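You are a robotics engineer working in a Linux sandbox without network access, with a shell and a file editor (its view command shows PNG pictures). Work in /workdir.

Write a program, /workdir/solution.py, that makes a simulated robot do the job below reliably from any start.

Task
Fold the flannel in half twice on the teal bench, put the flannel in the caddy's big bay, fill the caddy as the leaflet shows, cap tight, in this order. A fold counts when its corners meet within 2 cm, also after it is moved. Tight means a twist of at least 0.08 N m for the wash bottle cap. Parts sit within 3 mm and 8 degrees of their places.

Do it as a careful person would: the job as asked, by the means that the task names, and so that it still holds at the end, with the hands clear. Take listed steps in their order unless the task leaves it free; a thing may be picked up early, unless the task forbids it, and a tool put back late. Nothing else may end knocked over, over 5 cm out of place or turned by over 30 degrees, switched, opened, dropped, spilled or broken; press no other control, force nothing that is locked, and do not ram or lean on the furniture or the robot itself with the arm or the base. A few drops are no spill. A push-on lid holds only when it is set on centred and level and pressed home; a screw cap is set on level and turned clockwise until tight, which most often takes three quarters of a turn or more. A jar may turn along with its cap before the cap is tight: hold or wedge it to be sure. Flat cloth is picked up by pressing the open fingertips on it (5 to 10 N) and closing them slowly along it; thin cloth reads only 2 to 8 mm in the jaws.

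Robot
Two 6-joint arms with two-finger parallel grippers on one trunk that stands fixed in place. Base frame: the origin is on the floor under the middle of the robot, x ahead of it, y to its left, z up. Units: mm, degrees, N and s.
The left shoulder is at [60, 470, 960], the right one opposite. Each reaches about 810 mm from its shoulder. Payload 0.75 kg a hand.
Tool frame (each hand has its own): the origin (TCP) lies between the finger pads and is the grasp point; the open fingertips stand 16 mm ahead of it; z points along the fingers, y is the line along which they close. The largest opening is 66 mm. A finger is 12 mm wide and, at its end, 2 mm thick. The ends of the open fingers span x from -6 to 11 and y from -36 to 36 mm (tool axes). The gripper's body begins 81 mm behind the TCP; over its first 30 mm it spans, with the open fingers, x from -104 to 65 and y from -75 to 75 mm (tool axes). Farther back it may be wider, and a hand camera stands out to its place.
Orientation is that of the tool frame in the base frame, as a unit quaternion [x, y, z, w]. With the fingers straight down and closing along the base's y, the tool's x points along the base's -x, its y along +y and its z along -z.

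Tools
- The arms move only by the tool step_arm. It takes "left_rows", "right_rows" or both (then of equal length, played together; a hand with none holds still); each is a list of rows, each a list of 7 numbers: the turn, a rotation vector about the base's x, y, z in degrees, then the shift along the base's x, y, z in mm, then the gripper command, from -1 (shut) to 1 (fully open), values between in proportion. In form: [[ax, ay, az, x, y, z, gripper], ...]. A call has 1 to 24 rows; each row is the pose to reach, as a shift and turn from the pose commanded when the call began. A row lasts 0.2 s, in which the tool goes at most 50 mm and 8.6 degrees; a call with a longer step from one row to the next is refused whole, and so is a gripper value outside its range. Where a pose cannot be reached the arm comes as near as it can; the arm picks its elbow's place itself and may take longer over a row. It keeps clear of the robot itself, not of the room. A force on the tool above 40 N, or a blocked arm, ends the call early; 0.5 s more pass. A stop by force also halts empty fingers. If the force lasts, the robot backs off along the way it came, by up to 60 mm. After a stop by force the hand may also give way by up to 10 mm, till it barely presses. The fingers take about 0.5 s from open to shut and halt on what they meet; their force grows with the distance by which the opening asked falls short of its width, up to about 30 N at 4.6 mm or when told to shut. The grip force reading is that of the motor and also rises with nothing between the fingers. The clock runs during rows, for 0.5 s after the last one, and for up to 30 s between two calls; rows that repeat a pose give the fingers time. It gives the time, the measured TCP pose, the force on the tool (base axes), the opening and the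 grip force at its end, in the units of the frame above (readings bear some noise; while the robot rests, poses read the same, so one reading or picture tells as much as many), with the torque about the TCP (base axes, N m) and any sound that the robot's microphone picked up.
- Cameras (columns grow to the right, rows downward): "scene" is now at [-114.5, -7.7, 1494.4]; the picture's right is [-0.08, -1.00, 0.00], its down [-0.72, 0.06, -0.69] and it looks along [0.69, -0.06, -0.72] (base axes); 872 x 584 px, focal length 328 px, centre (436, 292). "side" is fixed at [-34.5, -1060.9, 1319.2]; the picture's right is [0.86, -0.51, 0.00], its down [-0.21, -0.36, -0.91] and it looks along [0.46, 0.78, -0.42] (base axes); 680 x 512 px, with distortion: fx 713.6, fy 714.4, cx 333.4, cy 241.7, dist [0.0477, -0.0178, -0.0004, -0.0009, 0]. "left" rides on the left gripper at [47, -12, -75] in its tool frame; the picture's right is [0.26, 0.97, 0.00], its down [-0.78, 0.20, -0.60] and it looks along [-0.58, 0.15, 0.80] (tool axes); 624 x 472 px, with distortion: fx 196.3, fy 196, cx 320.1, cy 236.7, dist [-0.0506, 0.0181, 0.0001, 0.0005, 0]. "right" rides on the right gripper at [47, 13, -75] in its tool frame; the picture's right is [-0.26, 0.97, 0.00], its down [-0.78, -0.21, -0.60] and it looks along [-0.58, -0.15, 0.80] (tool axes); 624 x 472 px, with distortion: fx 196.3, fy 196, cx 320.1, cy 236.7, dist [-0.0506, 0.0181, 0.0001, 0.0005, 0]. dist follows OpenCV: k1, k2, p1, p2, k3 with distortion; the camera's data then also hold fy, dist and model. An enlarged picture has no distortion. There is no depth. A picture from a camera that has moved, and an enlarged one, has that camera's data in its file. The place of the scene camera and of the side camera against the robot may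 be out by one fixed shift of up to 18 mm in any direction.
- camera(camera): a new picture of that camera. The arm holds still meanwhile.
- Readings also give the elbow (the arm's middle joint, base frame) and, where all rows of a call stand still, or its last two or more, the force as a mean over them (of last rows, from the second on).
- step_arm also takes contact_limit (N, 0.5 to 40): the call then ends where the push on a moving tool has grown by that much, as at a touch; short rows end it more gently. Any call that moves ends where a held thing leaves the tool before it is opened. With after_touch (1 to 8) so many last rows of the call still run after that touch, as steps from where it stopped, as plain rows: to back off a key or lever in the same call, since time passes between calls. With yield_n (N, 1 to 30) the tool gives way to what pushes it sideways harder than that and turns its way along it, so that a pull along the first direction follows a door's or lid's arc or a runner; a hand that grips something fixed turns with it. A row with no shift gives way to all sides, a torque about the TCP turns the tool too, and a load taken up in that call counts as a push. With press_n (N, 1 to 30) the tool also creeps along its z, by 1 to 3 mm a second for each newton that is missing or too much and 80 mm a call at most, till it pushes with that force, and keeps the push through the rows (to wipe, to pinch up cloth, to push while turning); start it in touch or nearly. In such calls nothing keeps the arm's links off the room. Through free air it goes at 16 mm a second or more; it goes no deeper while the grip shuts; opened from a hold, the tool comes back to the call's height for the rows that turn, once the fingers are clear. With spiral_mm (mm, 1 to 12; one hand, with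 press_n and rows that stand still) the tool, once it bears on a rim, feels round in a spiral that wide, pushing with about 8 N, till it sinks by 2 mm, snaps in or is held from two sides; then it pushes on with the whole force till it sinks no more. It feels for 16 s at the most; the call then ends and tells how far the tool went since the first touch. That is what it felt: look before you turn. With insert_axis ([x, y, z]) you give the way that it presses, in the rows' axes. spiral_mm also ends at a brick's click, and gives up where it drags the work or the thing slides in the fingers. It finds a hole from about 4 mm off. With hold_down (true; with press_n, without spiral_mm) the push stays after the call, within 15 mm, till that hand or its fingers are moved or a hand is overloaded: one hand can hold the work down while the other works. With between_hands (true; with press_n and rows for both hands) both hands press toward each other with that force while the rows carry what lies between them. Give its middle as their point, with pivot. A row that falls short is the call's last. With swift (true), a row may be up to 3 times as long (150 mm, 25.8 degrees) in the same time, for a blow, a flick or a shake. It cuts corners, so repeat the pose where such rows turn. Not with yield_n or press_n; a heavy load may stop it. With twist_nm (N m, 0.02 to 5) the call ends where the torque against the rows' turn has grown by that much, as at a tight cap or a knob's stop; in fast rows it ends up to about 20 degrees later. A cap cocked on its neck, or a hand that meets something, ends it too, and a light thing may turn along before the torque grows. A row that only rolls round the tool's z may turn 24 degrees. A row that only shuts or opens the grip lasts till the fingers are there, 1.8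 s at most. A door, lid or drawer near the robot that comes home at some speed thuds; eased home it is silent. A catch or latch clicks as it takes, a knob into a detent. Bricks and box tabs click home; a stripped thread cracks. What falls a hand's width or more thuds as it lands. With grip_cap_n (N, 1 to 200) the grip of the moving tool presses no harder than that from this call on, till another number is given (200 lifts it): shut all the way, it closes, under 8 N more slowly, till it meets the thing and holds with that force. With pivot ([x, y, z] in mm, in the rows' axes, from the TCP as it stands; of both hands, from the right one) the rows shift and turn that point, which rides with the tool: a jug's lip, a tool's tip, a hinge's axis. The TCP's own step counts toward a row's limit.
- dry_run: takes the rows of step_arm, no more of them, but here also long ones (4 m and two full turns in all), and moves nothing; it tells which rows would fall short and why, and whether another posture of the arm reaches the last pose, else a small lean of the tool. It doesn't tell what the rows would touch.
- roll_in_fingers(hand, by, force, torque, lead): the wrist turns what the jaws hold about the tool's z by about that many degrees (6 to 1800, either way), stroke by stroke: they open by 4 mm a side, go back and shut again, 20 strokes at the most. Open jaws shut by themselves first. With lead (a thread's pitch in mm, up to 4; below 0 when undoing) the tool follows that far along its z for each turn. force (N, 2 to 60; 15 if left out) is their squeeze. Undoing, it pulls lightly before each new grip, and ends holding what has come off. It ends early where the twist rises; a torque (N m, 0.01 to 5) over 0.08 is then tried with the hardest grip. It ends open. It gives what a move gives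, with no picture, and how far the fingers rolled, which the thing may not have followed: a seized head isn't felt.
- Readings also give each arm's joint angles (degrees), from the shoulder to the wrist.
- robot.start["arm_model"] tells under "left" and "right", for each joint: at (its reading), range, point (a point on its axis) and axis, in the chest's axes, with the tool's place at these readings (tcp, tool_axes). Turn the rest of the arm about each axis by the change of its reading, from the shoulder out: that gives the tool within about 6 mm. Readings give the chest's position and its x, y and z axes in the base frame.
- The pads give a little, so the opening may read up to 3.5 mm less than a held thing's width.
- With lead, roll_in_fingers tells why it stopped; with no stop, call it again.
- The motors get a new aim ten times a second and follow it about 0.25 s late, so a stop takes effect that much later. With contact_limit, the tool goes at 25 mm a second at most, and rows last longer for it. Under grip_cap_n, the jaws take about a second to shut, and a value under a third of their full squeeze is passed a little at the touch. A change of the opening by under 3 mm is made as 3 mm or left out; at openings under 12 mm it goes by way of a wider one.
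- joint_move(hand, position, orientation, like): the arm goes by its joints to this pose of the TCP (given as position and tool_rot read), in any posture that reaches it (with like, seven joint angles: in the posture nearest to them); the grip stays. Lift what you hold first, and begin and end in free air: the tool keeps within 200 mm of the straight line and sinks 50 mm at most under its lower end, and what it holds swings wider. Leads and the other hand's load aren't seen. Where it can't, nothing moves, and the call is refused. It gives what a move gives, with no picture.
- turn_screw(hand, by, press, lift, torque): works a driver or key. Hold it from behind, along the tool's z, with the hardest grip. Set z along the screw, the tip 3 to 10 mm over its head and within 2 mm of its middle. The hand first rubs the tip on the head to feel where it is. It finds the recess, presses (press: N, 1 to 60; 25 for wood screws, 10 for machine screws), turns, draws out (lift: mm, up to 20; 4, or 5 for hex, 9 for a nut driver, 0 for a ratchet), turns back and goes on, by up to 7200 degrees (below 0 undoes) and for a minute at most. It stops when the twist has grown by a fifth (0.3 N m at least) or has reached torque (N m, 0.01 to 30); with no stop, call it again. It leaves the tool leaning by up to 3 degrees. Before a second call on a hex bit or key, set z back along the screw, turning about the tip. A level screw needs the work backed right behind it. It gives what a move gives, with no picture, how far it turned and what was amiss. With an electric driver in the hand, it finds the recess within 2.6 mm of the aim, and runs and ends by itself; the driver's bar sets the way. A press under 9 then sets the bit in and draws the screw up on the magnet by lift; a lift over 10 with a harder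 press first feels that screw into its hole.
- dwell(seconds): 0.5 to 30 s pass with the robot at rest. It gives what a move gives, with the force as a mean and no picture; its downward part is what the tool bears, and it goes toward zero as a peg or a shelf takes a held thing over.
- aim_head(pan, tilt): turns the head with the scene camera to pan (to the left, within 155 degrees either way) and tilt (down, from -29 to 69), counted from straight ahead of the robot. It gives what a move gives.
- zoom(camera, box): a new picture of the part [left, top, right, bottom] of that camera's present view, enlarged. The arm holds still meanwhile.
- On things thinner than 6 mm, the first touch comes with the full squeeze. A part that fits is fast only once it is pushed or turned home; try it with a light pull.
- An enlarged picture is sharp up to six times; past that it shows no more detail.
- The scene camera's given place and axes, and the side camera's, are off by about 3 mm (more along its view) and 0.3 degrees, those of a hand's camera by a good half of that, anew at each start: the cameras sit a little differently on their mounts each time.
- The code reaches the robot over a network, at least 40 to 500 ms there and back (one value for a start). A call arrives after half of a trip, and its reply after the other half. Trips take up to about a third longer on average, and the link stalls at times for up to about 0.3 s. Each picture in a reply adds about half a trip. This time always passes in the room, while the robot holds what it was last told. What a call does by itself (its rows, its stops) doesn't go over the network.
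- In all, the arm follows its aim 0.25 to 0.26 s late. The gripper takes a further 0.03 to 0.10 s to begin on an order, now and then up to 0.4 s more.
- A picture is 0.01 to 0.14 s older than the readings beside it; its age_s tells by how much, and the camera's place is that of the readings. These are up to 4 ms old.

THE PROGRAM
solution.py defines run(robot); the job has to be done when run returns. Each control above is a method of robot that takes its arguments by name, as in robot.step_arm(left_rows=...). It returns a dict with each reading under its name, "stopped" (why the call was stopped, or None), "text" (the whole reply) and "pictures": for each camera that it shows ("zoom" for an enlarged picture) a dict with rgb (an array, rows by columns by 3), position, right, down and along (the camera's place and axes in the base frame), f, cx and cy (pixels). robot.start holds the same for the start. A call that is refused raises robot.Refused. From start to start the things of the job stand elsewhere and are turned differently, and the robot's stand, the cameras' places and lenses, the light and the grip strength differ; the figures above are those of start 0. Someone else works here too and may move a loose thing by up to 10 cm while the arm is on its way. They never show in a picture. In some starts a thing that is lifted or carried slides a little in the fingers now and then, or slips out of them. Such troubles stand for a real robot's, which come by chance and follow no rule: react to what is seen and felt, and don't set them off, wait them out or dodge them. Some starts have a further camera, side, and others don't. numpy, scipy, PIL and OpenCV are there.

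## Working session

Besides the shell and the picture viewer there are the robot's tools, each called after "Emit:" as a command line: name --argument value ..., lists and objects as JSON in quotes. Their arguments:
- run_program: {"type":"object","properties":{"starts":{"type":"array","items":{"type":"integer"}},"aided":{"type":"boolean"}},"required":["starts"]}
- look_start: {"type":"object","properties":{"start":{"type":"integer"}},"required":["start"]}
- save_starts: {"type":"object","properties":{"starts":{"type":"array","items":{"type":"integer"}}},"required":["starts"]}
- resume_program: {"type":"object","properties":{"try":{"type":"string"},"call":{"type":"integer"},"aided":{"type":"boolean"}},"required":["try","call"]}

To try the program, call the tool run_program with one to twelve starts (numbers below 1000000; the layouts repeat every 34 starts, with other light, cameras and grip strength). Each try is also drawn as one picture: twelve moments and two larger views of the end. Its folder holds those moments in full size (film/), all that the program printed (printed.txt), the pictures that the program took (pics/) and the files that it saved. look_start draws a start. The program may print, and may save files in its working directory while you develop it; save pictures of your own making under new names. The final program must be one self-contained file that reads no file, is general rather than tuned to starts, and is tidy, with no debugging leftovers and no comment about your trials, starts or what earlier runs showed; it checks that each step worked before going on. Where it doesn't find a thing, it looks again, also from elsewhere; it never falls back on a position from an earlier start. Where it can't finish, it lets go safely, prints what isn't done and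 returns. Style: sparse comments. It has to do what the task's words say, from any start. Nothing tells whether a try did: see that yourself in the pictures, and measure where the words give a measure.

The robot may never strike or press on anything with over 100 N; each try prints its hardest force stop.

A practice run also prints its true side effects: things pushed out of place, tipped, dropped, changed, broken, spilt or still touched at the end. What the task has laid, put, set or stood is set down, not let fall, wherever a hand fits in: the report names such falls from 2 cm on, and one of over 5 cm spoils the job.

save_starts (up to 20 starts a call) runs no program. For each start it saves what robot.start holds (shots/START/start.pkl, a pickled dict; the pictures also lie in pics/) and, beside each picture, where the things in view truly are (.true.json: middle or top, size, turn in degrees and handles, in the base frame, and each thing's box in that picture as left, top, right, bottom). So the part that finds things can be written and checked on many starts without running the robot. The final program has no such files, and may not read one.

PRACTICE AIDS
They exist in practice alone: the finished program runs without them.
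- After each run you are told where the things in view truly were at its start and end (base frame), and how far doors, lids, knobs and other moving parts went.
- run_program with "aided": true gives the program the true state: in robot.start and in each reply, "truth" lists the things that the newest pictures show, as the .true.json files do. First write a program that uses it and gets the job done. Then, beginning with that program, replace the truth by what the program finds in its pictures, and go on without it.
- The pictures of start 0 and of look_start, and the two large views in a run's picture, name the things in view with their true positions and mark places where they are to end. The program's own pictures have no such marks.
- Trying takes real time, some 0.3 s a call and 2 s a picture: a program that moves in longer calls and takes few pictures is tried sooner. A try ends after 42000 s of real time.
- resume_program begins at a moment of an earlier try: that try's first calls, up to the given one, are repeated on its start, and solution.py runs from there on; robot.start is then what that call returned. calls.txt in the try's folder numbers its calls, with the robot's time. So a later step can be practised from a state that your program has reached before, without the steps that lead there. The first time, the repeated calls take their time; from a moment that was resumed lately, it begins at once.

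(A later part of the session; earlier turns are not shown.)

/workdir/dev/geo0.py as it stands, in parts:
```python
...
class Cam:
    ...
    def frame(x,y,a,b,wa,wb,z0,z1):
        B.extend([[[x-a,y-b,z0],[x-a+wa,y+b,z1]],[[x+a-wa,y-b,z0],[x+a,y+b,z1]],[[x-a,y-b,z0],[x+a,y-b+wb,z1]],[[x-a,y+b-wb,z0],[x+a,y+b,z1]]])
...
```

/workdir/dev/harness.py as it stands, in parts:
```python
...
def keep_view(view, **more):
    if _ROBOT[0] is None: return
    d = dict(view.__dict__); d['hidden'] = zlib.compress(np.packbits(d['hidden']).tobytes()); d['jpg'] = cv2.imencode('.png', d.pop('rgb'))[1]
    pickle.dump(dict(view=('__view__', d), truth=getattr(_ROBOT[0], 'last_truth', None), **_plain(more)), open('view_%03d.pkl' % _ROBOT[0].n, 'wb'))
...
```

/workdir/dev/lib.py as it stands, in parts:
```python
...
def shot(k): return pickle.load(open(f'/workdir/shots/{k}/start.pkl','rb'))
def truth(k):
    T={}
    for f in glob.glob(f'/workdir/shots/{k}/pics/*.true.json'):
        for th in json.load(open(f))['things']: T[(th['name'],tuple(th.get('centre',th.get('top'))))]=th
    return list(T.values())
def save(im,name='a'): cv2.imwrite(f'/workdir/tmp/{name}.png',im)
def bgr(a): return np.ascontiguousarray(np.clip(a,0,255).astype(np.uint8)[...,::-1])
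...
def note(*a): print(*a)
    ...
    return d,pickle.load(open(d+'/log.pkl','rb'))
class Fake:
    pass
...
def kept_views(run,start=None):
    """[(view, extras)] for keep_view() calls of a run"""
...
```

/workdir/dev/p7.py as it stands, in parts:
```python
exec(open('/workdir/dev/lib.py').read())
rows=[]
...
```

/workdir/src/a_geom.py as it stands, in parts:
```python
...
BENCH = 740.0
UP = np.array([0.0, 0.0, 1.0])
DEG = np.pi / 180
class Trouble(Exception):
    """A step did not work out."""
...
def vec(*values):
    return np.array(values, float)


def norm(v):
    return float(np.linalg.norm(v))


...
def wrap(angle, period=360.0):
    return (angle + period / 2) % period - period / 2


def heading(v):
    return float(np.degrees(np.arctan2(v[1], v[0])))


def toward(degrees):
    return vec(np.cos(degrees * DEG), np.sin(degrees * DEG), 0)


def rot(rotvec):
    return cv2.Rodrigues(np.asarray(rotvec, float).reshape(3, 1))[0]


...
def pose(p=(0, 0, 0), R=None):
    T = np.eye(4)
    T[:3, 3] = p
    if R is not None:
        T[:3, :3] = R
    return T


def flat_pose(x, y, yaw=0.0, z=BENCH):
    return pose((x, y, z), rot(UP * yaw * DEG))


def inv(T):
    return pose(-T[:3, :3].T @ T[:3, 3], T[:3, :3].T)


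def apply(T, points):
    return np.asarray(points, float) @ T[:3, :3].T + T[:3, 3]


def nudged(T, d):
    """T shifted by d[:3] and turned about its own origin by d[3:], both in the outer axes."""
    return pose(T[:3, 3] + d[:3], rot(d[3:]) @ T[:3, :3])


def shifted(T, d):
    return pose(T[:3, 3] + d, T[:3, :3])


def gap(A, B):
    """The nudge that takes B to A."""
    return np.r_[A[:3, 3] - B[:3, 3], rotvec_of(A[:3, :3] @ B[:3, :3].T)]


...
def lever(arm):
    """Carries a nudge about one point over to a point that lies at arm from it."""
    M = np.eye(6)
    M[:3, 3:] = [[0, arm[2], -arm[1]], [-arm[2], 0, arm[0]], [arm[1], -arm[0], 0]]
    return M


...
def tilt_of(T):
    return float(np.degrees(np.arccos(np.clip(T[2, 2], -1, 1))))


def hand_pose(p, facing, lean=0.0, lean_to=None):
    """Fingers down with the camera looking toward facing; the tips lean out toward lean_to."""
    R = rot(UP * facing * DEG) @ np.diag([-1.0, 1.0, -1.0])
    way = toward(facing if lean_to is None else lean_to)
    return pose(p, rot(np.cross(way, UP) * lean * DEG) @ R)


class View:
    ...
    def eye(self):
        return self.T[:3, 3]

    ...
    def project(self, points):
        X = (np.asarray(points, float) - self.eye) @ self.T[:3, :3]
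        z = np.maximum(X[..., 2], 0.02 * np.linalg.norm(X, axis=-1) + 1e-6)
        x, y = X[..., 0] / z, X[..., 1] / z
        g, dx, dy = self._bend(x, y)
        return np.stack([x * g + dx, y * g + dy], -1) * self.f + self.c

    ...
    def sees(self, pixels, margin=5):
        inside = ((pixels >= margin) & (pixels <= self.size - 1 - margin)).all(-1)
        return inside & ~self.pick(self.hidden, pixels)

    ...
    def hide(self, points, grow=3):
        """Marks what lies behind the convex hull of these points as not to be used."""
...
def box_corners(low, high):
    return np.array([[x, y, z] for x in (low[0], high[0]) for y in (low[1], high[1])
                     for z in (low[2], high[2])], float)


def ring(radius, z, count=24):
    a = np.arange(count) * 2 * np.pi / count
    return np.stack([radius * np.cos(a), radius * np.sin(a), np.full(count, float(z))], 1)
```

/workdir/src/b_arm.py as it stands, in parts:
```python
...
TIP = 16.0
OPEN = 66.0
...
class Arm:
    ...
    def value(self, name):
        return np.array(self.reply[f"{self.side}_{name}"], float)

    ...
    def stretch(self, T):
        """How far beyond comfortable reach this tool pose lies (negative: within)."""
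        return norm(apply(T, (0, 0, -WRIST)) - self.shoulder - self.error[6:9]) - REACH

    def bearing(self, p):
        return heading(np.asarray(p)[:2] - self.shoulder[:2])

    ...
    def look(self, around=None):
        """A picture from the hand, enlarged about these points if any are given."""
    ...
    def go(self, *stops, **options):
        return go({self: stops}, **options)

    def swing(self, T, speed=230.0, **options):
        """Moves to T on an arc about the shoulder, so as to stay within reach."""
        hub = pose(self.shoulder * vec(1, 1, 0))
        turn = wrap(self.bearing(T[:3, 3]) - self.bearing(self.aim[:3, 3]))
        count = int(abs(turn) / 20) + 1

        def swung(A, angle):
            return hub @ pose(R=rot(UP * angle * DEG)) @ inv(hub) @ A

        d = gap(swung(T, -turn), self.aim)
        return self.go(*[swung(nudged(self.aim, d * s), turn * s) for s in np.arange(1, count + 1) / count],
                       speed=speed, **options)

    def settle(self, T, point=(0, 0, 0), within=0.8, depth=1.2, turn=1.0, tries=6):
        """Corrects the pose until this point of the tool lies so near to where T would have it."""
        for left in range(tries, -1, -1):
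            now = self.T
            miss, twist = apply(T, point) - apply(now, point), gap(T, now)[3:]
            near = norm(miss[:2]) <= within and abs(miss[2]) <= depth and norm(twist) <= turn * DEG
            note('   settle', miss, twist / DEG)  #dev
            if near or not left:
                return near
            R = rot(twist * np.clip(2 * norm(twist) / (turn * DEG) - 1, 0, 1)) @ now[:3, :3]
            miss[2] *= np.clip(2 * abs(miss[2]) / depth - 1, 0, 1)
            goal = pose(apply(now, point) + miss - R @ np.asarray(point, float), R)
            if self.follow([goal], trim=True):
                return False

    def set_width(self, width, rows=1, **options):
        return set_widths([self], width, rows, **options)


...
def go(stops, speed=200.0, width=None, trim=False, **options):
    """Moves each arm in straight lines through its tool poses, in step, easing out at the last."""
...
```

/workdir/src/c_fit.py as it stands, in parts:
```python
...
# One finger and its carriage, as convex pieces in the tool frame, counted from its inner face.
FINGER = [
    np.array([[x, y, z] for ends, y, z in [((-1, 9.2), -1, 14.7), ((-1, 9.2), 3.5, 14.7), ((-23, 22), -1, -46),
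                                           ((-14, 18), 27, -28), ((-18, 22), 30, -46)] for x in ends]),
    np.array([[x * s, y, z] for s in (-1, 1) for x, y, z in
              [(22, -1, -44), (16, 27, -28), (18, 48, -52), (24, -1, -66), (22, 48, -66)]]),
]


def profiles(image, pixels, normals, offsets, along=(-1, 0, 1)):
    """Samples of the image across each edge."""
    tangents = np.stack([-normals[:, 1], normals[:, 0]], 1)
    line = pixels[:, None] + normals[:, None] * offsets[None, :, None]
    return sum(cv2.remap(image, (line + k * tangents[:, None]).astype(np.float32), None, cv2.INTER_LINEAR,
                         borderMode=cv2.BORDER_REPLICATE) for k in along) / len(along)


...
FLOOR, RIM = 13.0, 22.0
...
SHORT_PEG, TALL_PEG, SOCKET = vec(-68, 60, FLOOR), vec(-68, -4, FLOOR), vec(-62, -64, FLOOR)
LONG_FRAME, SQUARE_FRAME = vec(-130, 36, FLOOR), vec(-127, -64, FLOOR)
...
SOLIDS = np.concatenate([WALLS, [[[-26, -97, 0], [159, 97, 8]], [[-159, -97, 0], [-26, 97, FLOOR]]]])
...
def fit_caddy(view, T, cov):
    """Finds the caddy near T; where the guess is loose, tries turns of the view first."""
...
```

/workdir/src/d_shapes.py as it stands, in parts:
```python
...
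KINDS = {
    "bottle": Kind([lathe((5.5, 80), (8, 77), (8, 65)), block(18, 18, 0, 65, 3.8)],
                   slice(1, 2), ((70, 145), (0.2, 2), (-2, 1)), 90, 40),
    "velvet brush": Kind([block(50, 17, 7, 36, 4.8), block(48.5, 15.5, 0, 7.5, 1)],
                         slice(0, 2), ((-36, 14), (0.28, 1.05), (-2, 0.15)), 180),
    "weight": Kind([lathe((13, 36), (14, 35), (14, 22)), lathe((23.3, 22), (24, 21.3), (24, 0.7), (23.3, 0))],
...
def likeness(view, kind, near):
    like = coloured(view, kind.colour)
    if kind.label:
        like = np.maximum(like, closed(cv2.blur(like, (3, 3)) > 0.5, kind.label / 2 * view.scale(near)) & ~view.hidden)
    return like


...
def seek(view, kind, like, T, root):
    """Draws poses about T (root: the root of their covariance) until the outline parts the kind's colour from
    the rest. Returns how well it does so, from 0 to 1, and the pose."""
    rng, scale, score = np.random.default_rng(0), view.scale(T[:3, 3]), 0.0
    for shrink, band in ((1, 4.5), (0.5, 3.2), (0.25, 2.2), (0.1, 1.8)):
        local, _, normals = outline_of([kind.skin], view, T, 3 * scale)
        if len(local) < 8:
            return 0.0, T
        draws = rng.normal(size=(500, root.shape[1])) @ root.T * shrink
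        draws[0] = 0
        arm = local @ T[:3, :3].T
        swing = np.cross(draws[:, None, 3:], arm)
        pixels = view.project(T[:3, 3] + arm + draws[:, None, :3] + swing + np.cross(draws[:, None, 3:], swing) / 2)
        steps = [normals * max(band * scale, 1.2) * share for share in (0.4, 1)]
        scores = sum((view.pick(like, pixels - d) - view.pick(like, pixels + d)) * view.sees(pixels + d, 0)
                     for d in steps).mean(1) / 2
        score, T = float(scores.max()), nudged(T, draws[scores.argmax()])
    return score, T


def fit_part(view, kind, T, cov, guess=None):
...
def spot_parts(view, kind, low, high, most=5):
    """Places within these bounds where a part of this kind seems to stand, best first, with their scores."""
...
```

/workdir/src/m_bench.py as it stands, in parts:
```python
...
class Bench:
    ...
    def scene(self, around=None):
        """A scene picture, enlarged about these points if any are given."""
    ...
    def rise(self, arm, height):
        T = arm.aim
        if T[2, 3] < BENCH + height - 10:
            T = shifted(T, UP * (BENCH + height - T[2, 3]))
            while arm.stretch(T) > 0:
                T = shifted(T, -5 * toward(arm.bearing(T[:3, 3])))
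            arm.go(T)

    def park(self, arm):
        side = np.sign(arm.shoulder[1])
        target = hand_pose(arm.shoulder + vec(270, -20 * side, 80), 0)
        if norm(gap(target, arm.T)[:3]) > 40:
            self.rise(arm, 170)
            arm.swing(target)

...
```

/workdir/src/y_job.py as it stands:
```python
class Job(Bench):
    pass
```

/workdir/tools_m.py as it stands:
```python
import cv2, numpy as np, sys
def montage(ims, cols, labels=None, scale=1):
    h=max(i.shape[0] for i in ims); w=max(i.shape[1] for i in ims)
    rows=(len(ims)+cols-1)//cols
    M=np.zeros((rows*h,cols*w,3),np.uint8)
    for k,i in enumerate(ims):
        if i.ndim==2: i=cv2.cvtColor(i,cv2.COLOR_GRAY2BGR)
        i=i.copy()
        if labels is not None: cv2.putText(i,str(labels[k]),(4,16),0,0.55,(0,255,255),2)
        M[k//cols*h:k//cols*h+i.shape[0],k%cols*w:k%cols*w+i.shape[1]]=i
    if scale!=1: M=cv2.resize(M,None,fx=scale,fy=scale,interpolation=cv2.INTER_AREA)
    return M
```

```bash
cd /workdir && cat runs/029*/notes.txt; cat > dev/p8.py <<'E'
exec(open('/workdir/dev/lib.py').read())
V=kept_views(29); ims=[]
for (v,k),ax in zip(V[:2],(0,1)):
    K=2.6; a,z=np.meshgrid(np.arange(-140,140,1/K),np.arange(-270,30,1/K)); P=np.zeros(a.shape+(3,)); P[...,ax]=a; P[...,2]=z
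    im=cv2.remap(v.rgb,v.project(apply(k['tool'],P)).astype(np.float32),None,cv2.INTER_CUBIC); im=bgr(255*(im/255.)**.55)
    for t in range(-140,140,20): cv2.line(im,(int((t+140)*K),0),(int((t+140)*K),2000),(0,255,255) if t==0 else (200,200,0),1); cv2.putText(im,str(t),(int((t+140)*K),12),0,.4,(0,0,255))
    for t in range(-260,30,20): cv2.line(im,(0,int((t+270)*K)),(2000,int((t+270)*K)),(0,255,255) if t==0 else (200,200,0),1); cv2.putText(im,str(t),(0,int((t+270)*K)),0,.4,(0,0,255))
    ims.append(im)
w=[]
for v,k in V[2:]:
    im=bgr(255*(v.rgb/255.)**.6); im[v.hidden^ndimage.binary_erosion(v.hidden)]=(0,0,255); w.append(cv2.resize(im,(516,390)))
save(np.hstack(ims+[np.vstack(w)]))
E
python3 dev/p8.py
```

```text
[44 81s] END wall 23.14 cpu 0.69Traceback (most recent call last):
  File "/workdir/dev/p8.py", line 12, in <module>
    save(np.hstack(ims+[np.vstack(w)]))
         ~~~~~~~~~^^^^^^^^^^^^^^^^^^^^
    return _nx.concatenate(arrs, 1, dtype=dtype, casting=casting)
           ~~~~~~~~~~~~~~~^^^^^^^^^^^^^^^^^^^^^^^^^^^^^^^^^^^^^^^
ValueError: all the input array dimensions except for the concatenation axis must match exactly, but along dimension 0, the array at index 0 has size 781 and the array at index 2 has size 780
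```

View /workdir/tmp/a.png

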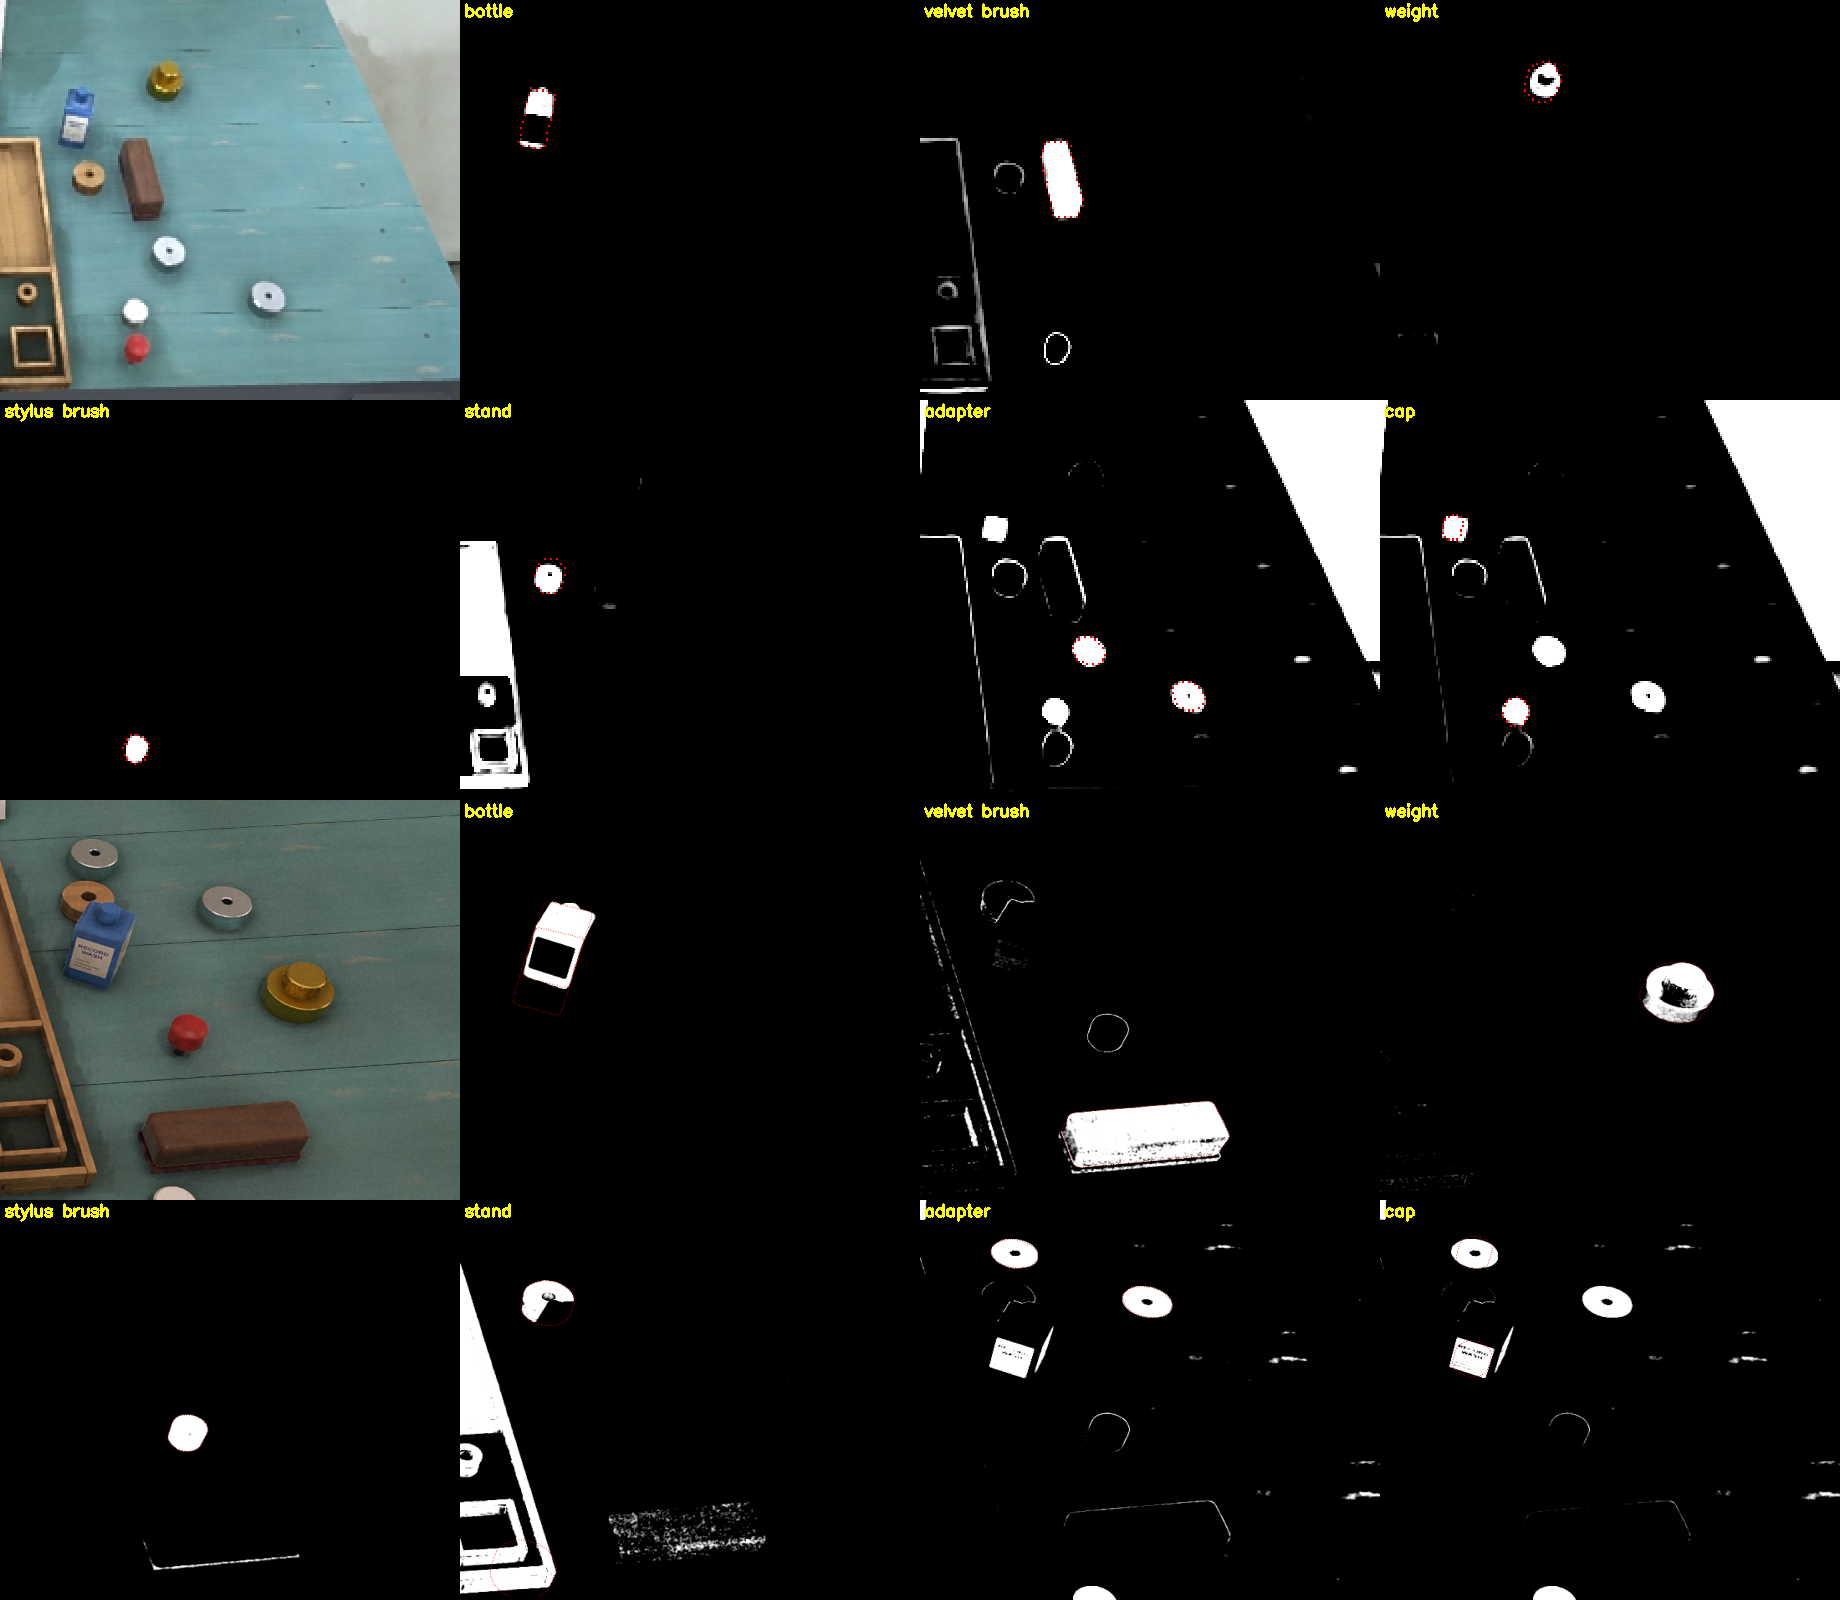

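```bash
cd /workdir && sed -i 's/ims.append(im)/ims.append(im[:780])/' dev/p8.py && python3 dev/p8.py
```

```text
(no output)
```

View /workdir/tmp/a.png

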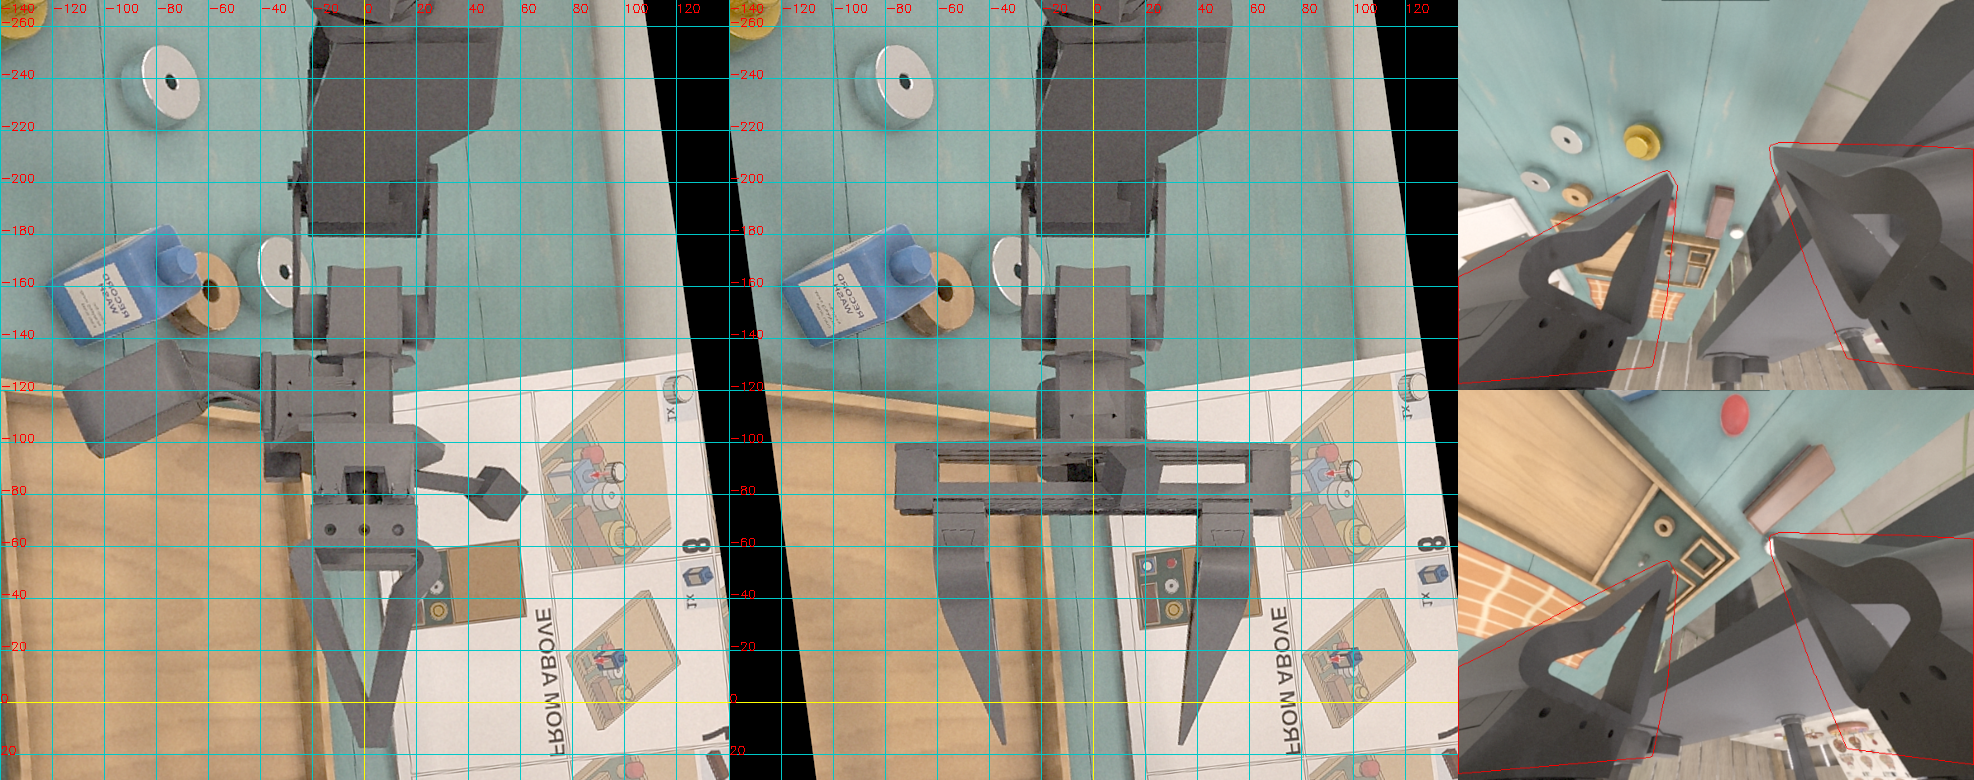

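```bash
cd /workdir
python3 - <<'E'
s=open('src/c_fit.py').read()
a=s.index('FINGER = ['); b=s.index('def profiles')
s=s[:a]+'''FINGER = [
    np.array([[x, y, z] for ends, y, z in [((-1, 9.2), -1, 14.7), ((-1, 9.2), 3.5, 14.7), ((-23, 21), 4, -46),
                                           ((-21, 19), 28, -40)] for x in ends]),
    np.array([[x, y, z] for ends, z in [((-23, 22), -42), ((-28, 29.5), -55), ((-24, 22), -76)] for x in ends
              for y in (4, 29)]),
]


'''+s[b:]
open('src/c_fit.py','w').write(s)
s=open('src/d_shapes.py').read()
s=s.replace('''        score, T = float(scores.max()), nudged(T, draws[scores.argmax()])
    return score, T''','''        score, T = float(scores.max()), nudged(T, draws[scores.argmax()])
    inner = view.project(apply(T, np.concatenate([local + (local.mean(0) - local) * s for s in (0.2, 0.4, 0.6)])))
    seen = view.sees(inner, 0)
    return score * min(1, 1.25 * view.pick(like, inner[seen]).sum() / max(seen.sum(), 1)), T''')
open('src/d_shapes.py','w').write(s)
E
cat > src/e_room.py <<'E'
# ---------------------------------------------------------------- keeping clear

def lattice(low, high, step):
    axes = [np.linspace(a, b, int((b - a) / step + 1.6)) for a, b in zip(low, high)]
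    return np.stack(np.meshgrid(*axes), -1).reshape(-1, 3)


def hand_points(width):
    """Points over the fingers and over the side of the gripper's body that faces them, in the tool frame."""
    finger = np.concatenate([lattice((-2 - 0.35 * d, 0.085 * d, TIP - d), (9 + 0.27 * d, min(3 + 0.44 * d, 28), TIP - d), 8)
                             for d in (0, 5, 10, 16, 23, 31, 40, 50, 60, 72)]) + vec(0, width / 2, 0)
    return np.concatenate([finger, finger * vec(1, -1, 1), lattice((-19, -76, -90), (19, 76, -73), 16),
                           lattice((19, -27, -90), (64, 27, -70), 14), lattice((-116, -22, -125), (-40, 22, -92), 19)])


class Solid:
    """An upright prism on a rounded rectangle."""

    def __init__(self, T, a, b, low, high, rounding=0.0):
        self.back, self.core, self.span, self.rounding = inv(T), vec(a, b) - rounding, (low, high), rounding

    def distance(self, points):
        p = apply(self.back, points)
        out = np.abs(p[..., :2]) - self.core
        side = np.linalg.norm(np.maximum(out, 0), axis=-1) + np.minimum(out.max(-1), 0) - self.rounding
        over = np.maximum(self.span[0] - p[..., 2], p[..., 2] - self.span[1])
        return np.where((side > 0) & (over > 0), np.hypot(side, over), np.maximum(side, over))


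def clearance(poses, points, solids):
    """For each pose of these points, their least distance from the solids."""
    poses = np.asarray(poses)
    moved = np.einsum("nij,pj->npi", poses[:, :3, :3], points) + poses[:, None, :3, 3]
    reach = np.linalg.norm(points, axis=1).max() + 30
    least = np.full(len(poses), 30.0)
    for solid in solids:
        near = solid.distance(poses[:, :3, 3]) < reach
        if near.any():
            least[near] = np.minimum(least[near], solid.distance(moved[near]).min(1))
    return least


def caddy_solids(caddy):
    solids = [Solid(caddy @ pose((low + high) / 2 * vec(1, 1, 0)), *(high - low)[:2] / 2, -20, high[2])
              for low, high in SOLIDS]
    return solids + [Solid(caddy @ pose(at * vec(1, 1, 0)), radius, radius, 0, top, radius)
                     for at, radius, top in ((SHORT_PEG, 3.5, 31), (TALL_PEG, 3.5, 43), (SOCKET, 11.5, 28))]


def part_solids(kind, T):
    solids = []
    for piece in kind.pieces:
        a, b = piece[:, :2].max(0)
        solids.append(Solid(T, a, b, piece[:, 2].min(), piece[:, 2].max(), a if abs(piece[:, :2]).sum(1).max() < 1.5 * a
                            and abs(a - b) < 1 else 2))
    return solids
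E
cat > src/p_parts.py <<'E'
# ---------------------------------------------------------------- the parts

PAD = vec(3.5, 0, 11)
# The ways to hold each kind: height of the pads, width, whether it is round there, squeeze, and a cost.
HOLDS = {
    "weight": [(29, 28, True, 30, 0)],
    "adapter": [(9.5, 38, True, 20, 0)],
    "stylus brush": [(27.5, 24.6, True, 15, 0)],
    "velvet brush": [(22, 34, False, 20, 0)],
    "bottle": [(48, 36, False, 15, 0), (72, 16, True, 20, 35)],
    "cap": [(9.5, 27, True, 15, 0)],
}
# The leaflet's steps: part, its place and turn in the caddy, and the height of what it has to pass over.
SEATS = [("weight", SHORT_PEG, 0, 30.5), ("adapter", TALL_PEG, 0, 42.5), ("adapter", TALL_PEG + 18 * UP, 0, 42.5),
         ("stylus brush", SOCKET, 0, 28), ("velvet brush", LONG_FRAME, 90, RIM), ("bottle", SQUARE_FRAME, 0, 28)]


class Part:
    def __init__(self, name):
        self.name, self.T, self.seat = name, None, None

    @property
    def kind(self):
        return KINDS[self.name]


class Parts(Bench):
    """Finds the loose parts and moves them with the right hand."""

    def __init__(self, robot):
        super().__init__(robot)
        self.parts = [Part(name) for name in KINDS for _ in range(2 if name == "adapter" else 1)]

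    def known(self, but=None):
        for part in self.parts:
            if part.seat is not None:
                part.T = self.caddy @ part.seat
        return [part for part in self.parts if part.T is not None and part is not but]

    def solids(self, but=None):
        x, y = self.caddy[:2, 3]
        room = [Solid(flat_pose(self.right.error[6] - 115, 0), 300, 700, -100, 95),
                Solid(flat_pose(x + 345, y + 150), 100, 280, 0, 60), Solid(flat_pose(x + 380, y + 150), 100, 280, 0, 400)]
        return room + caddy_solids(self.caddy) + [s for part in self.known(but) for s in part_solids(part.kind, part.T)]

    # Finding

    def take_stock(self, view, low, high, radius=None):
        """Brings the places of the loose parts up to date from a view of the bench within these bounds."""
        view = copy.copy(view)
        view.hide(apply(self.caddy, box_corners((-165, -103, 0), (165, 103, RIM))), 1)
        for part in self.known():
            if part.seat is not None:
                view.hide(apply(part.T, part.kind.points), 2)
        seen = []
        for name, kind in KINDS.items():
            loose = [part for part in self.parts if part.name == name and part.seat is None]
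            for score, T in spot_parts(view, kind, low, high) if loose else []:
                if score < 0.45 or not loose or not view.sees(view.project(apply(T, kind.skin.mean(0))), 0):
                    continue
                fit = fit_part(view, kind, T, np.diag(vec(3, 3, 1, 0.3 * DEG, 0.3 * DEG, 5 * DEG * bool(kind.turn) + 1e-4) ** 2))
                note('  stock', name, score, fit.share, fit.count, fit.T[:3, 3])  #dev
                if fit.share < 0.4:
                    continue
                part = min(loose, key=lambda part: 130 if part.T is None else norm(part.T[:2, 3] - fit.T[:2, 3]))
                loose.remove(part)
                part.T = flat_pose(*fit.T[:2, 3], heading(fit.T[:3, 0]))
                view.hide(apply(fit.T, kind.points), 2)
                seen.append(part)
        return seen

    def overview(self):
        self.park(self.right)
        low, high = self.caddy[:3, 3] + vec(-210, -520, 0), self.caddy[:3, 3] + vec(330, -40, 0)
        view = self.scene(box_corners(low, high + 40 * UP))
        keep_view(view, what='overview')  #dev
        return self.take_stock(view, low, high)

    def closely(self, part, view, doubt=4.0):
        """The pose of a part that stands about where it is thought to, as this view from the hand shows it."""
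        for other in self.known(part):
            if norm(other.T[:3, 3] - view.eye) < norm(part.T[:3, 3] - view.eye) + other.kind.height - part.kind.height:
                view.hide(apply(other.T, other.kind.points))
        kind = part.kind
        sigma = vec(doubt, doubt, 2, 0.4 * DEG, 0.4 * DEG, doubt * DEG * bool(kind.turn) + 1e-4)
        score, T = seek(view, kind, likeness(view, kind, part.T[:3, 3]), part.T, np.diag(sigma))
        fit = fit_part(view, kind, T, np.diag(sigma ** 2), part.T)
        note('  closely', part.name, score, fit.share, fit.count, gap(fit.T, part.T) / vec(1, 1, 1, DEG, DEG, DEG))  #dev
        keep_view(view, what='closely', name=part.name, T=fit.T, guess=part.T)  #dev
        return flat_pose(*fit.T[:2, 3], heading(fit.T[:3, 0]), fit.T[2, 3]) if score > 0.4 and fit.share > 0.5 else None

    def in_hand(self, part, view, held, doubt=1.0):
        """The pose of the held part in the tool frame, or None if it is not seen there."""
        kind, guess = part.kind, view.tool @ held
        axes = np.kron(np.eye(2), view.tool[:3, :3])
        root = lever(guess[:3, 3] - apply(view.tool, PAD)) @ axes @ np.diag(
            vec(1.5, 0.6, 1.5, 2 * DEG, 3 * DEG, 2 * DEG) * doubt)
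        score, T = seek(view, kind, likeness(view, kind, guess[:3, 3]), guess, root)
        fit = fit_part(view, kind, T, root @ root.T * 4, guess)
        note('  in hand', part.name, score, fit.share, fit.count, gap(inv(view.tool) @ fit.T, held) / vec(1, 1, 1, DEG, DEG, DEG))  #dev
        keep_view(view, what='held', name=part.name, T=fit.T, guess=guess)  #dev
        return inv(view.tool) @ fit.T if fit.share > 0.5 and fit.count > 40 else None

    def caddy_in(self, view, held=None):
        """The caddy's pose as this view from the hand shows it."""
        for part in self.known():
            view.hide(apply(part.T, part.kind.points), 4)
        view.hide(apply(self.caddy, box_corners((-22, -93, 10), (155, 93, 24))))
        sigma = vec(2, 2, 2, 0.3 * DEG, 0.3 * DEG, 0.5 * DEG)
        fit = fit_caddy(view, self.caddy, np.diag(sigma ** 2))
        note('  caddy', fit.share, fit.count, gap(fit.T, self.caddy) / vec(1, 1, 1, DEG, DEG, DEG))  #dev
        if fit.share < 0.55 or fit.count < 60:
            return None
        self.caddy = flat_pose(*fit.T[:2, 3], heading(fit.T[:3, 0]))
        return fit.T

    # Planning

    def awkwardness(self, T):
        """A cost of this pose for the right arm; infinite if it is out of its range."""
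        arm = self.right
        roll = abs(wrap(heading(np.cross(T[:3, 1], UP)) - arm.bearing(T[:3, 3])))
        if arm.stretch(T) > -3 or roll > 125:
            return np.inf
        return roll / 15 + max(0, arm.stretch(T) + 25) / 4

    def grasps(self, part):
        """Ways to take a part, cheapest first: cost, tool pose in the part's frame, hold."""
        ways = []
        for hold in HOLDS[part.name]:
            height, width, is_round, _, cost = hold
            for facing in range(0, 360, 15 if is_round else part.kind.turn):
                for lean in (0, 8, 16, 23, 30, 36, 42, -8, -16):
                    for side in (0,) if is_round else (0, -10, 10, -20, 20):
                        G = hand_pose((0, 0, height + abs(lean) / 20), facing, lean) @ pose(R=rot((side * DEG, 0, 0))) @ pose(-PAD)
                        ways.append((cost + abs(lean) / 2 + 2.5 * abs(side) + self.awkwardness(part.T @ G), G, hold))
        ways = [way for way in ways if way[0] < np.inf]
        solids = self.solids(part)
        for hold in HOLDS[part.name]:
            chosen = [k for k, way in enumerate(ways) if way[2] is hold]
            if chosen:
                poses = [part.T @ ways[k][1] @ pose((0, 0, -back)) for k in chosen for back in (0, 25)]
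                room = clearance(poses, hand_points(min(hold[1] + 18, OPEN)), solids).reshape(-1, 2).min(1)
                for k, free in zip(chosen, room):
                    ways[k] = (ways[k][0] + crowding(free), *ways[k][1:])
        return sorted((way for way in ways if way[0] < np.inf), key=lambda way: way[0])

    def placings(self, part, held, width, target):
        """The cheapest way to have the held part at this pose, or at one that looks the same: cost and pose."""
        turns = [target @ flat_pose(0, 0, yaw, 0) for yaw in range(0, 360, part.kind.turn or 15)]
        poses = [T @ inv(held) for T in turns]
        costs = [self.awkwardness(T) + self.awkwardness(shifted(T, 40 * UP)) for T in poses]
        room = clearance(poses, hand_points(width + 10), self.solids(part))
        return min(((cost / 2 + crowding(free), T) for cost, free, T in zip(costs, room, turns)), key=lambda way: way[0])

    def travel(self, T, load=None, but=None, **options):
        """Takes the right hand up, over everything and down to T. load: points of what it holds, in its frame."""
        arm = self.right
        points = hand_points(arm.width) if load is None else np.r_[hand_points(arm.width), load]
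        solids = self.solids(but) + [Solid(flat_pose(0, 0), 2000, 2000, -100, 20 if load is not None else 85)]
        for height in range(0, 260, 10):
            ends = [arm.raised(end, height) for end in (arm.aim, T)]
            way = arm.arc(*ends, 25)
            if clearance(way, points, solids).min() >= 14:
                break
        return arm.go(ends[0], *arm.arc(*ends)[1:], T, **options)

    # Handling

    def pick(self, part, target):
        """Takes a part so that it can be brought to the target. Returns its pose in the hand, and the hold."""
        arm = self.right
        for _ in range(5):
            ways = self.grasps(part)
            if not ways:
                raise Trouble(f"there is no way to take the {part.name}")
            cost, G, hold = min(((cost + min(self.placings(part, inv(G), hold[1], target)[0], 100), G, hold)
                                 for cost, G, hold in ways[:25]), key=lambda way: way[0])
            note('pick', part.name, cost, 'tilt', 180 - tilt_of(G), 'facing', heading(np.cross((part.T @ G)[:3, 1], UP)), hold)  #dev
            opening = min(hold[1] + 18, OPEN)
            above = part.kind.height - hold[0] + 14
            self.travel(part.T @ G @ pose((0, 0, -above - 30)), width=opening)
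            planned = part.T
            part.T = self.closely(part, arm.look(apply(part.T, part.kind.box * 1.0) + box_corners([-25] * 3, [25] * 3)), 6)
            if part.T is None:
                self.overview()
                continue
            if norm(gap(part.T, planned)[:2]) > 15:
                continue
            arm.go(part.T @ G @ pose((0, 0, -above)), speed=80, trim=True)
            part.T = self.closely(part, arm.look(apply(part.T, part.kind.box) + box_corners([-20] * 3, [20] * 3)), 2)
            if part.T is None:
                self.overview()
                continue
            arm.go(part.T @ G, speed=50, trim=True)
            arm.settle(part.T @ G, PAD, within=1.0, depth=1.5, turn=2.0, tries=4)
            held = inv(arm.T) @ part.T
            arm.set_width(hold[1] + 5)
            arm.set_width(0, grip_cap_n=hold[3])
            note('  gripped', arm.width, float(arm.value('grasp_force')), gap(held, inv(G))[:3])  #dev
            if abs(arm.width - hold[1] + 1) < 5:
                return shifted(held, vec(0, -apply(held, UP * hold[0])[1], 0)), hold
            arm.set_width(opening)
        raise Trouble(f"the {part.name} could not be picked up")

    def insert(self, part, held, hold, seat, top):
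        arm = self.right
        load = apply(held, part.kind.points[::7])
        cost, target = self.placings(part, held, hold[1], self.caddy @ seat)
        seat = inv(self.caddy) @ target
        over = top - seat[2, 3]
        part.T = None
        arm.go(arm.raised(arm.aim, arm.aim[2, 3] - BENCH + 15), speed=50)
        self.travel(shifted(target, UP * (over + 14)) @ inv(held), load, speed=130)
        for attempt in range(5):
            for _ in range(2 if attempt == 0 else 1):
                view = arm.look(np.r_[apply(arm.T @ held, part.kind.box), apply(target, ring(75, 0))])
                held = self.in_hand(part, view, held)
                view.hide(apply(view.tool @ held, part.kind.points), 5)
                target = self.caddy_in(view) @ seat
                point = held[:3, 3]
                ready = shifted(target, UP * (over + 3)) @ inv(held)
                arm.go(ready, speed=40, trim=True)
                arm.settle(ready, point, within=0.8, depth=1.5, turn=1.0)
            arm.go(shifted(target, UP * max(over - 7, -1)) @ inv(held), speed=25)
            miss = apply(arm.T, point) - target[:3, 3]
            note('  entered', miss, over, arm.value('wrist_force'))  #dev
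            if miss[2] < over - 3.5:
                break
            arm.go(shifted(target, UP * (over + 6)) @ inv(held), speed=40)
        arm.go(shifted(target, -2 * UP) @ inv(held), speed=35)
        note('  down', apply(arm.T, point) - target[:3, 3], arm.value('wrist_force'))  #dev
        arm.set_width(hold[1] + 9)
        part.seat = seat
        arm.go(arm.aim @ pose((0, 0, -(part.kind.height - hold[0] + 25))), speed=60)


def crowding(free):
    return np.inf if free < 2.5 else max(0, 12 - free) ** 2 / 3
E
python3 - <<'E'
s=open('/workdir/src/b_arm.py').read()
a=s.index('    def swing('); b=s.index('    def settle(')
s=s[:a]+'''    def raised(self, T, height):
        """T lifted to at least this height over the bench, and drawn in if it has to be."""
        T = shifted(T, UP * max(BENCH + height - T[2, 3], 0))
        while self.stretch(T) > 0:
            T = shifted(T, -2 * toward(self.bearing(T[:3, 3])))
        return T

    def arc(self, start, end, step=130.0):
        """Poses from start to end on an arc about the shoulder, so as to stay within reach and not wind the wrist up."""
        def unswung(T):
            way = self.bearing(T[:3, 3])
            turn = rot(UP * -way * DEG)
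            roll = heading(np.cross(turn @ T[:3, 1], UP))
            return vec(way, roll), pose(turn @ (T[:3, 3] - self.shoulder), rot(UP * -roll * DEG) @ turn @ T[:3, :3])

        (a, A), (b, B) = unswung(start), unswung(end)
        count = int(max(norm(end[:3, 3] - start[:3, 3]), 3 * abs(b - a)[1], 200 * norm(gap(B, A)[3:])) / step) + 1
        poses = []
        for s in np.linspace(0, 1, count + 1):
            (way, roll), T = (a + (b - a) * s) * DEG, nudged(A, gap(B, A) * s)
            poses.append(self.raised(pose(self.shoulder + rot(UP * way) @ T[:3, 3], rot(UP * (way + roll)) @ T[:3, :3]), -99))
        return poses[:-1] + [end]

    def swing(self, T, speed=230.0, **options):
        return self.go(*self.arc(self.aim, T)[1:], speed=speed, **options)

'''+s[b:]
open('/workdir/src/b_arm.py','w').write(s)
s=open('/workdir/src/m_bench.py').read()
a=s.index('        T = arm.aim\n        if T[2, 3] < BENCH + height - 10'); b=s.index('    def park')
s=s[:a]+'''        if arm.aim[2, 3] < BENCH + height - 10:
            arm.go(arm.raised(arm.aim, height))

'''+s[b:]
open('/workdir/src/m_bench.py','w').write(s)
s=open('/workdir/dev/lib.py').read()
s=s.replace("class Fake:","def keep_view(*a,**k): pass\nclass Fake:")
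open('/workdir/dev/lib.py','w').write(s)
E
echo 'class Job(Parts):
    pass' > src/y_job.py
cat > dev/p9.py <<'E'
exec(open('/workdir/dev/lib.py').read())
N={'bottle':'record wash bottle','velvet brush':'velvet record brush','weight':'record weight','stylus brush':'stylus brush','stand':'brush stand','adapter':'spindle adapter','cap':'wash bottle cap'}
ims=[]
for k in (9,5,14,24,1,7):
    v,x=kept_views(28,k)[0]; r=Fake(); r.start=shot(k); job=Job(r); job.caddy=x['caddy']; c=job.caddy[:3,3]; t0=time.time()
    lines=[]; note=lambda *a: lines.append('%s %.2f %.2f'%(a[1][:3],a[2],a[3]))
    job.take_stock(v,c+vec(-210,-520,0),c+vec(330,-40,0)); print(k,round(time.time()-t0,1),' | '.join(lines))
    TT=truth(k); off=c[:2]-[t for t in TT if t['name']=='record care caddy'][0]['centre'][:2]
    print('   err',[ (p.name[:3],None if p.T is None else round(min([norm(p.T[:2,3]-off-t['centre'][:2]) for t in TT if t['name']==N[p.name]]+[99]),1)) for p in job.parts])
    ims.append(cv2.resize(bgr(v.rgb),(654,438)))
    t0=time.time(); out=[]
    for name,at,yaw,top in SEATS:
        part=next(p for p in job.parts if p.name==name and p.seat is None); seat=pose(at)@flat_pose(0,0,yaw,0); ways=job.grasps(part)
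        cost,G,hold,pc=min(((cost+min(pc,100),G,hold,pc) for cost,G,hold in ways[:25] for pc in [job.placings(part,inv(G),hold[1],job.caddy@seat)[0]]),key=lambda w:w[0])
        T=job.placings(part,inv(G),hold[1],job.caddy@seat)[1]@G
        out.append('%s c%.0f/%.0f t%.0f f%.0f>%.0f'%(name[:3],cost,pc,180-tilt_of(G),heading(np.cross((part.T@G)[:3,1],UP)),heading(np.cross(T[:3,1],UP)))); part.seat=seat
    print('   ',round(time.time()-t0,1),' | '.join(out))
save(montage(ims,3,['']*6,1.0))
E
python3 dev/p9.py
```

```text
9 1.1 bot 0.71 0.87 | vel 0.92 0.84 | wei 0.75 0.70 | sty 0.96 0.99 | sta 0.54 0.35 | ada 0.95 0.83 | ada 0.94 0.85 | cap 0.85 0.93
   err [('bot', 1.1), ('vel', 2.8), ('wei', 1.1), ('sty', 1.9), ('sta', None), ('ada', 2.3), ('ada', 1.9), ('cap', 0.1)]
    5.2 wei c1/0 t0 f15>60 | ada c20/19 t0 f30>45 | ada c8/8 t0 f15>45 | sty c2/2 t0 f30>45 | vel c11/7 t0 f91>90 | bot c5/3 t0 f57>90
5 1.4 bot 0.48 0.40 | vel 0.93 0.90 | wei 0.80 0.61 | sty 0.99 0.95 | sta 0.98 0.99 | ada 0.99 0.81 | ada 0.96 0.79 | cap 0.92 0.95
   err [('bot', 4.8), ('vel', 3.3), ('wei', 1.3), ('sty', 1.8), ('sta', 99), ('ada', 2.0), ('ada', 2.5), ('cap', 0.7)]
    3.9 wei c1/0 t0 f-0>45 | ada c21/19 t0 f30>30 | ada c22/11 t23 f-0>30 | sty c2/1 t0 f0>30 | vel c14/8 t0 f-71>90 | bot c51/2 t43 f-16>7
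14 1.2 bot 0.87 0.79 | vel 0.89 0.87 | wei 0.67 0.65 | sty 0.91 0.92 | sta 0.92 0.97 | ada 1.00 0.73 | ada 0.86 0.68 | cap 0.89 0.94
   err [('bot', 2.4), ('vel', 4.1), ('wei', 2.1), ('sty', 2.3), ('sta', 1.1), ('ada', 1.7), ('ada', 2.4), ('cap', 1.8)]
    3.4 wei c0/0 t0 f15>45 | ada c19/19 t0 f30>45 | ada c8/8 t0 f0>45 | sty c25/3 t42 f30>45 | vel c8/8 t0 f3>90 | bot c5/3 t0 f-50>-0
24 1.6 bot 0.88 0.81 | vel 0.91 0.76 | wei 0.66 0.68 | sty 0.99 0.97 | sta 0.94 0.98 | ada 0.98 0.90 | ada 0.94 0.90 | cap 0.79 0.94
   err [('bot', 1.6), ('vel', 3.1), ('wei', 2.4), ('sty', 1.7), ('sta', 1.1), ('ada', 1.7), ('ada', 2.0), ('cap', 1.4)]
    4.6 wei c6/0 t8 f15>60 | ada c19/19 t0 f15>60 | ada c8/8 t0 f30>60 | sty c2/2 t0 f45>45 | vel c8/7 t0 f2>90 | bot c5/2 t0 f-17>90
1 1.1 bot 0.63 0.70 | vel 0.91 0.72 | wei 0.70 0.58 | sty 0.97 1.00 | sta 0.93 1.00 | ada 0.89 0.77 | ada 0.83 0.88 | cap 0.88 0.95
   err [('bot', 1.6), ('vel', 2.9), ('wei', 1.3), ('sty', 2.3), ('sta', 0.8), ('ada', 1.5), ('ada', 1.9), ('cap', 0.3)]
    4.7 wei c5/1 t8 f45>60 | ada c19/19 t0 f30>60 | ada c8/8 t0 f15>60 | sty c2/2 t0 f30>45 | vel c10/7 t0 f88>90 | bot c20/2 t30 f9>90
7 1.3 bot 0.79 0.72 | vel 0.79 0.60 | wei 0.70 0.71 | sty 0.91 0.92 | sta 0.96 0.97 | ada 0.97 0.80 | ada 0.93 0.85 | cap 0.84 0.88
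   err [('bot', 0.8), ('vel', 1.4), ('wei', 1.1), ('sty', 1.6), ('sta', 0.7), ('ada', 1.0), ('ada', 1.8), ('cap', 1.7)]
    5.2 wei c0/0 t0 f15>60 | ada c20/19 t0 f30>60 | ada c8/8 t0 f15>60 | sty c2/2 t0 f15>45 | vel c26/8 t16 f65>90 | bot c4/2 t0 f73>90
```

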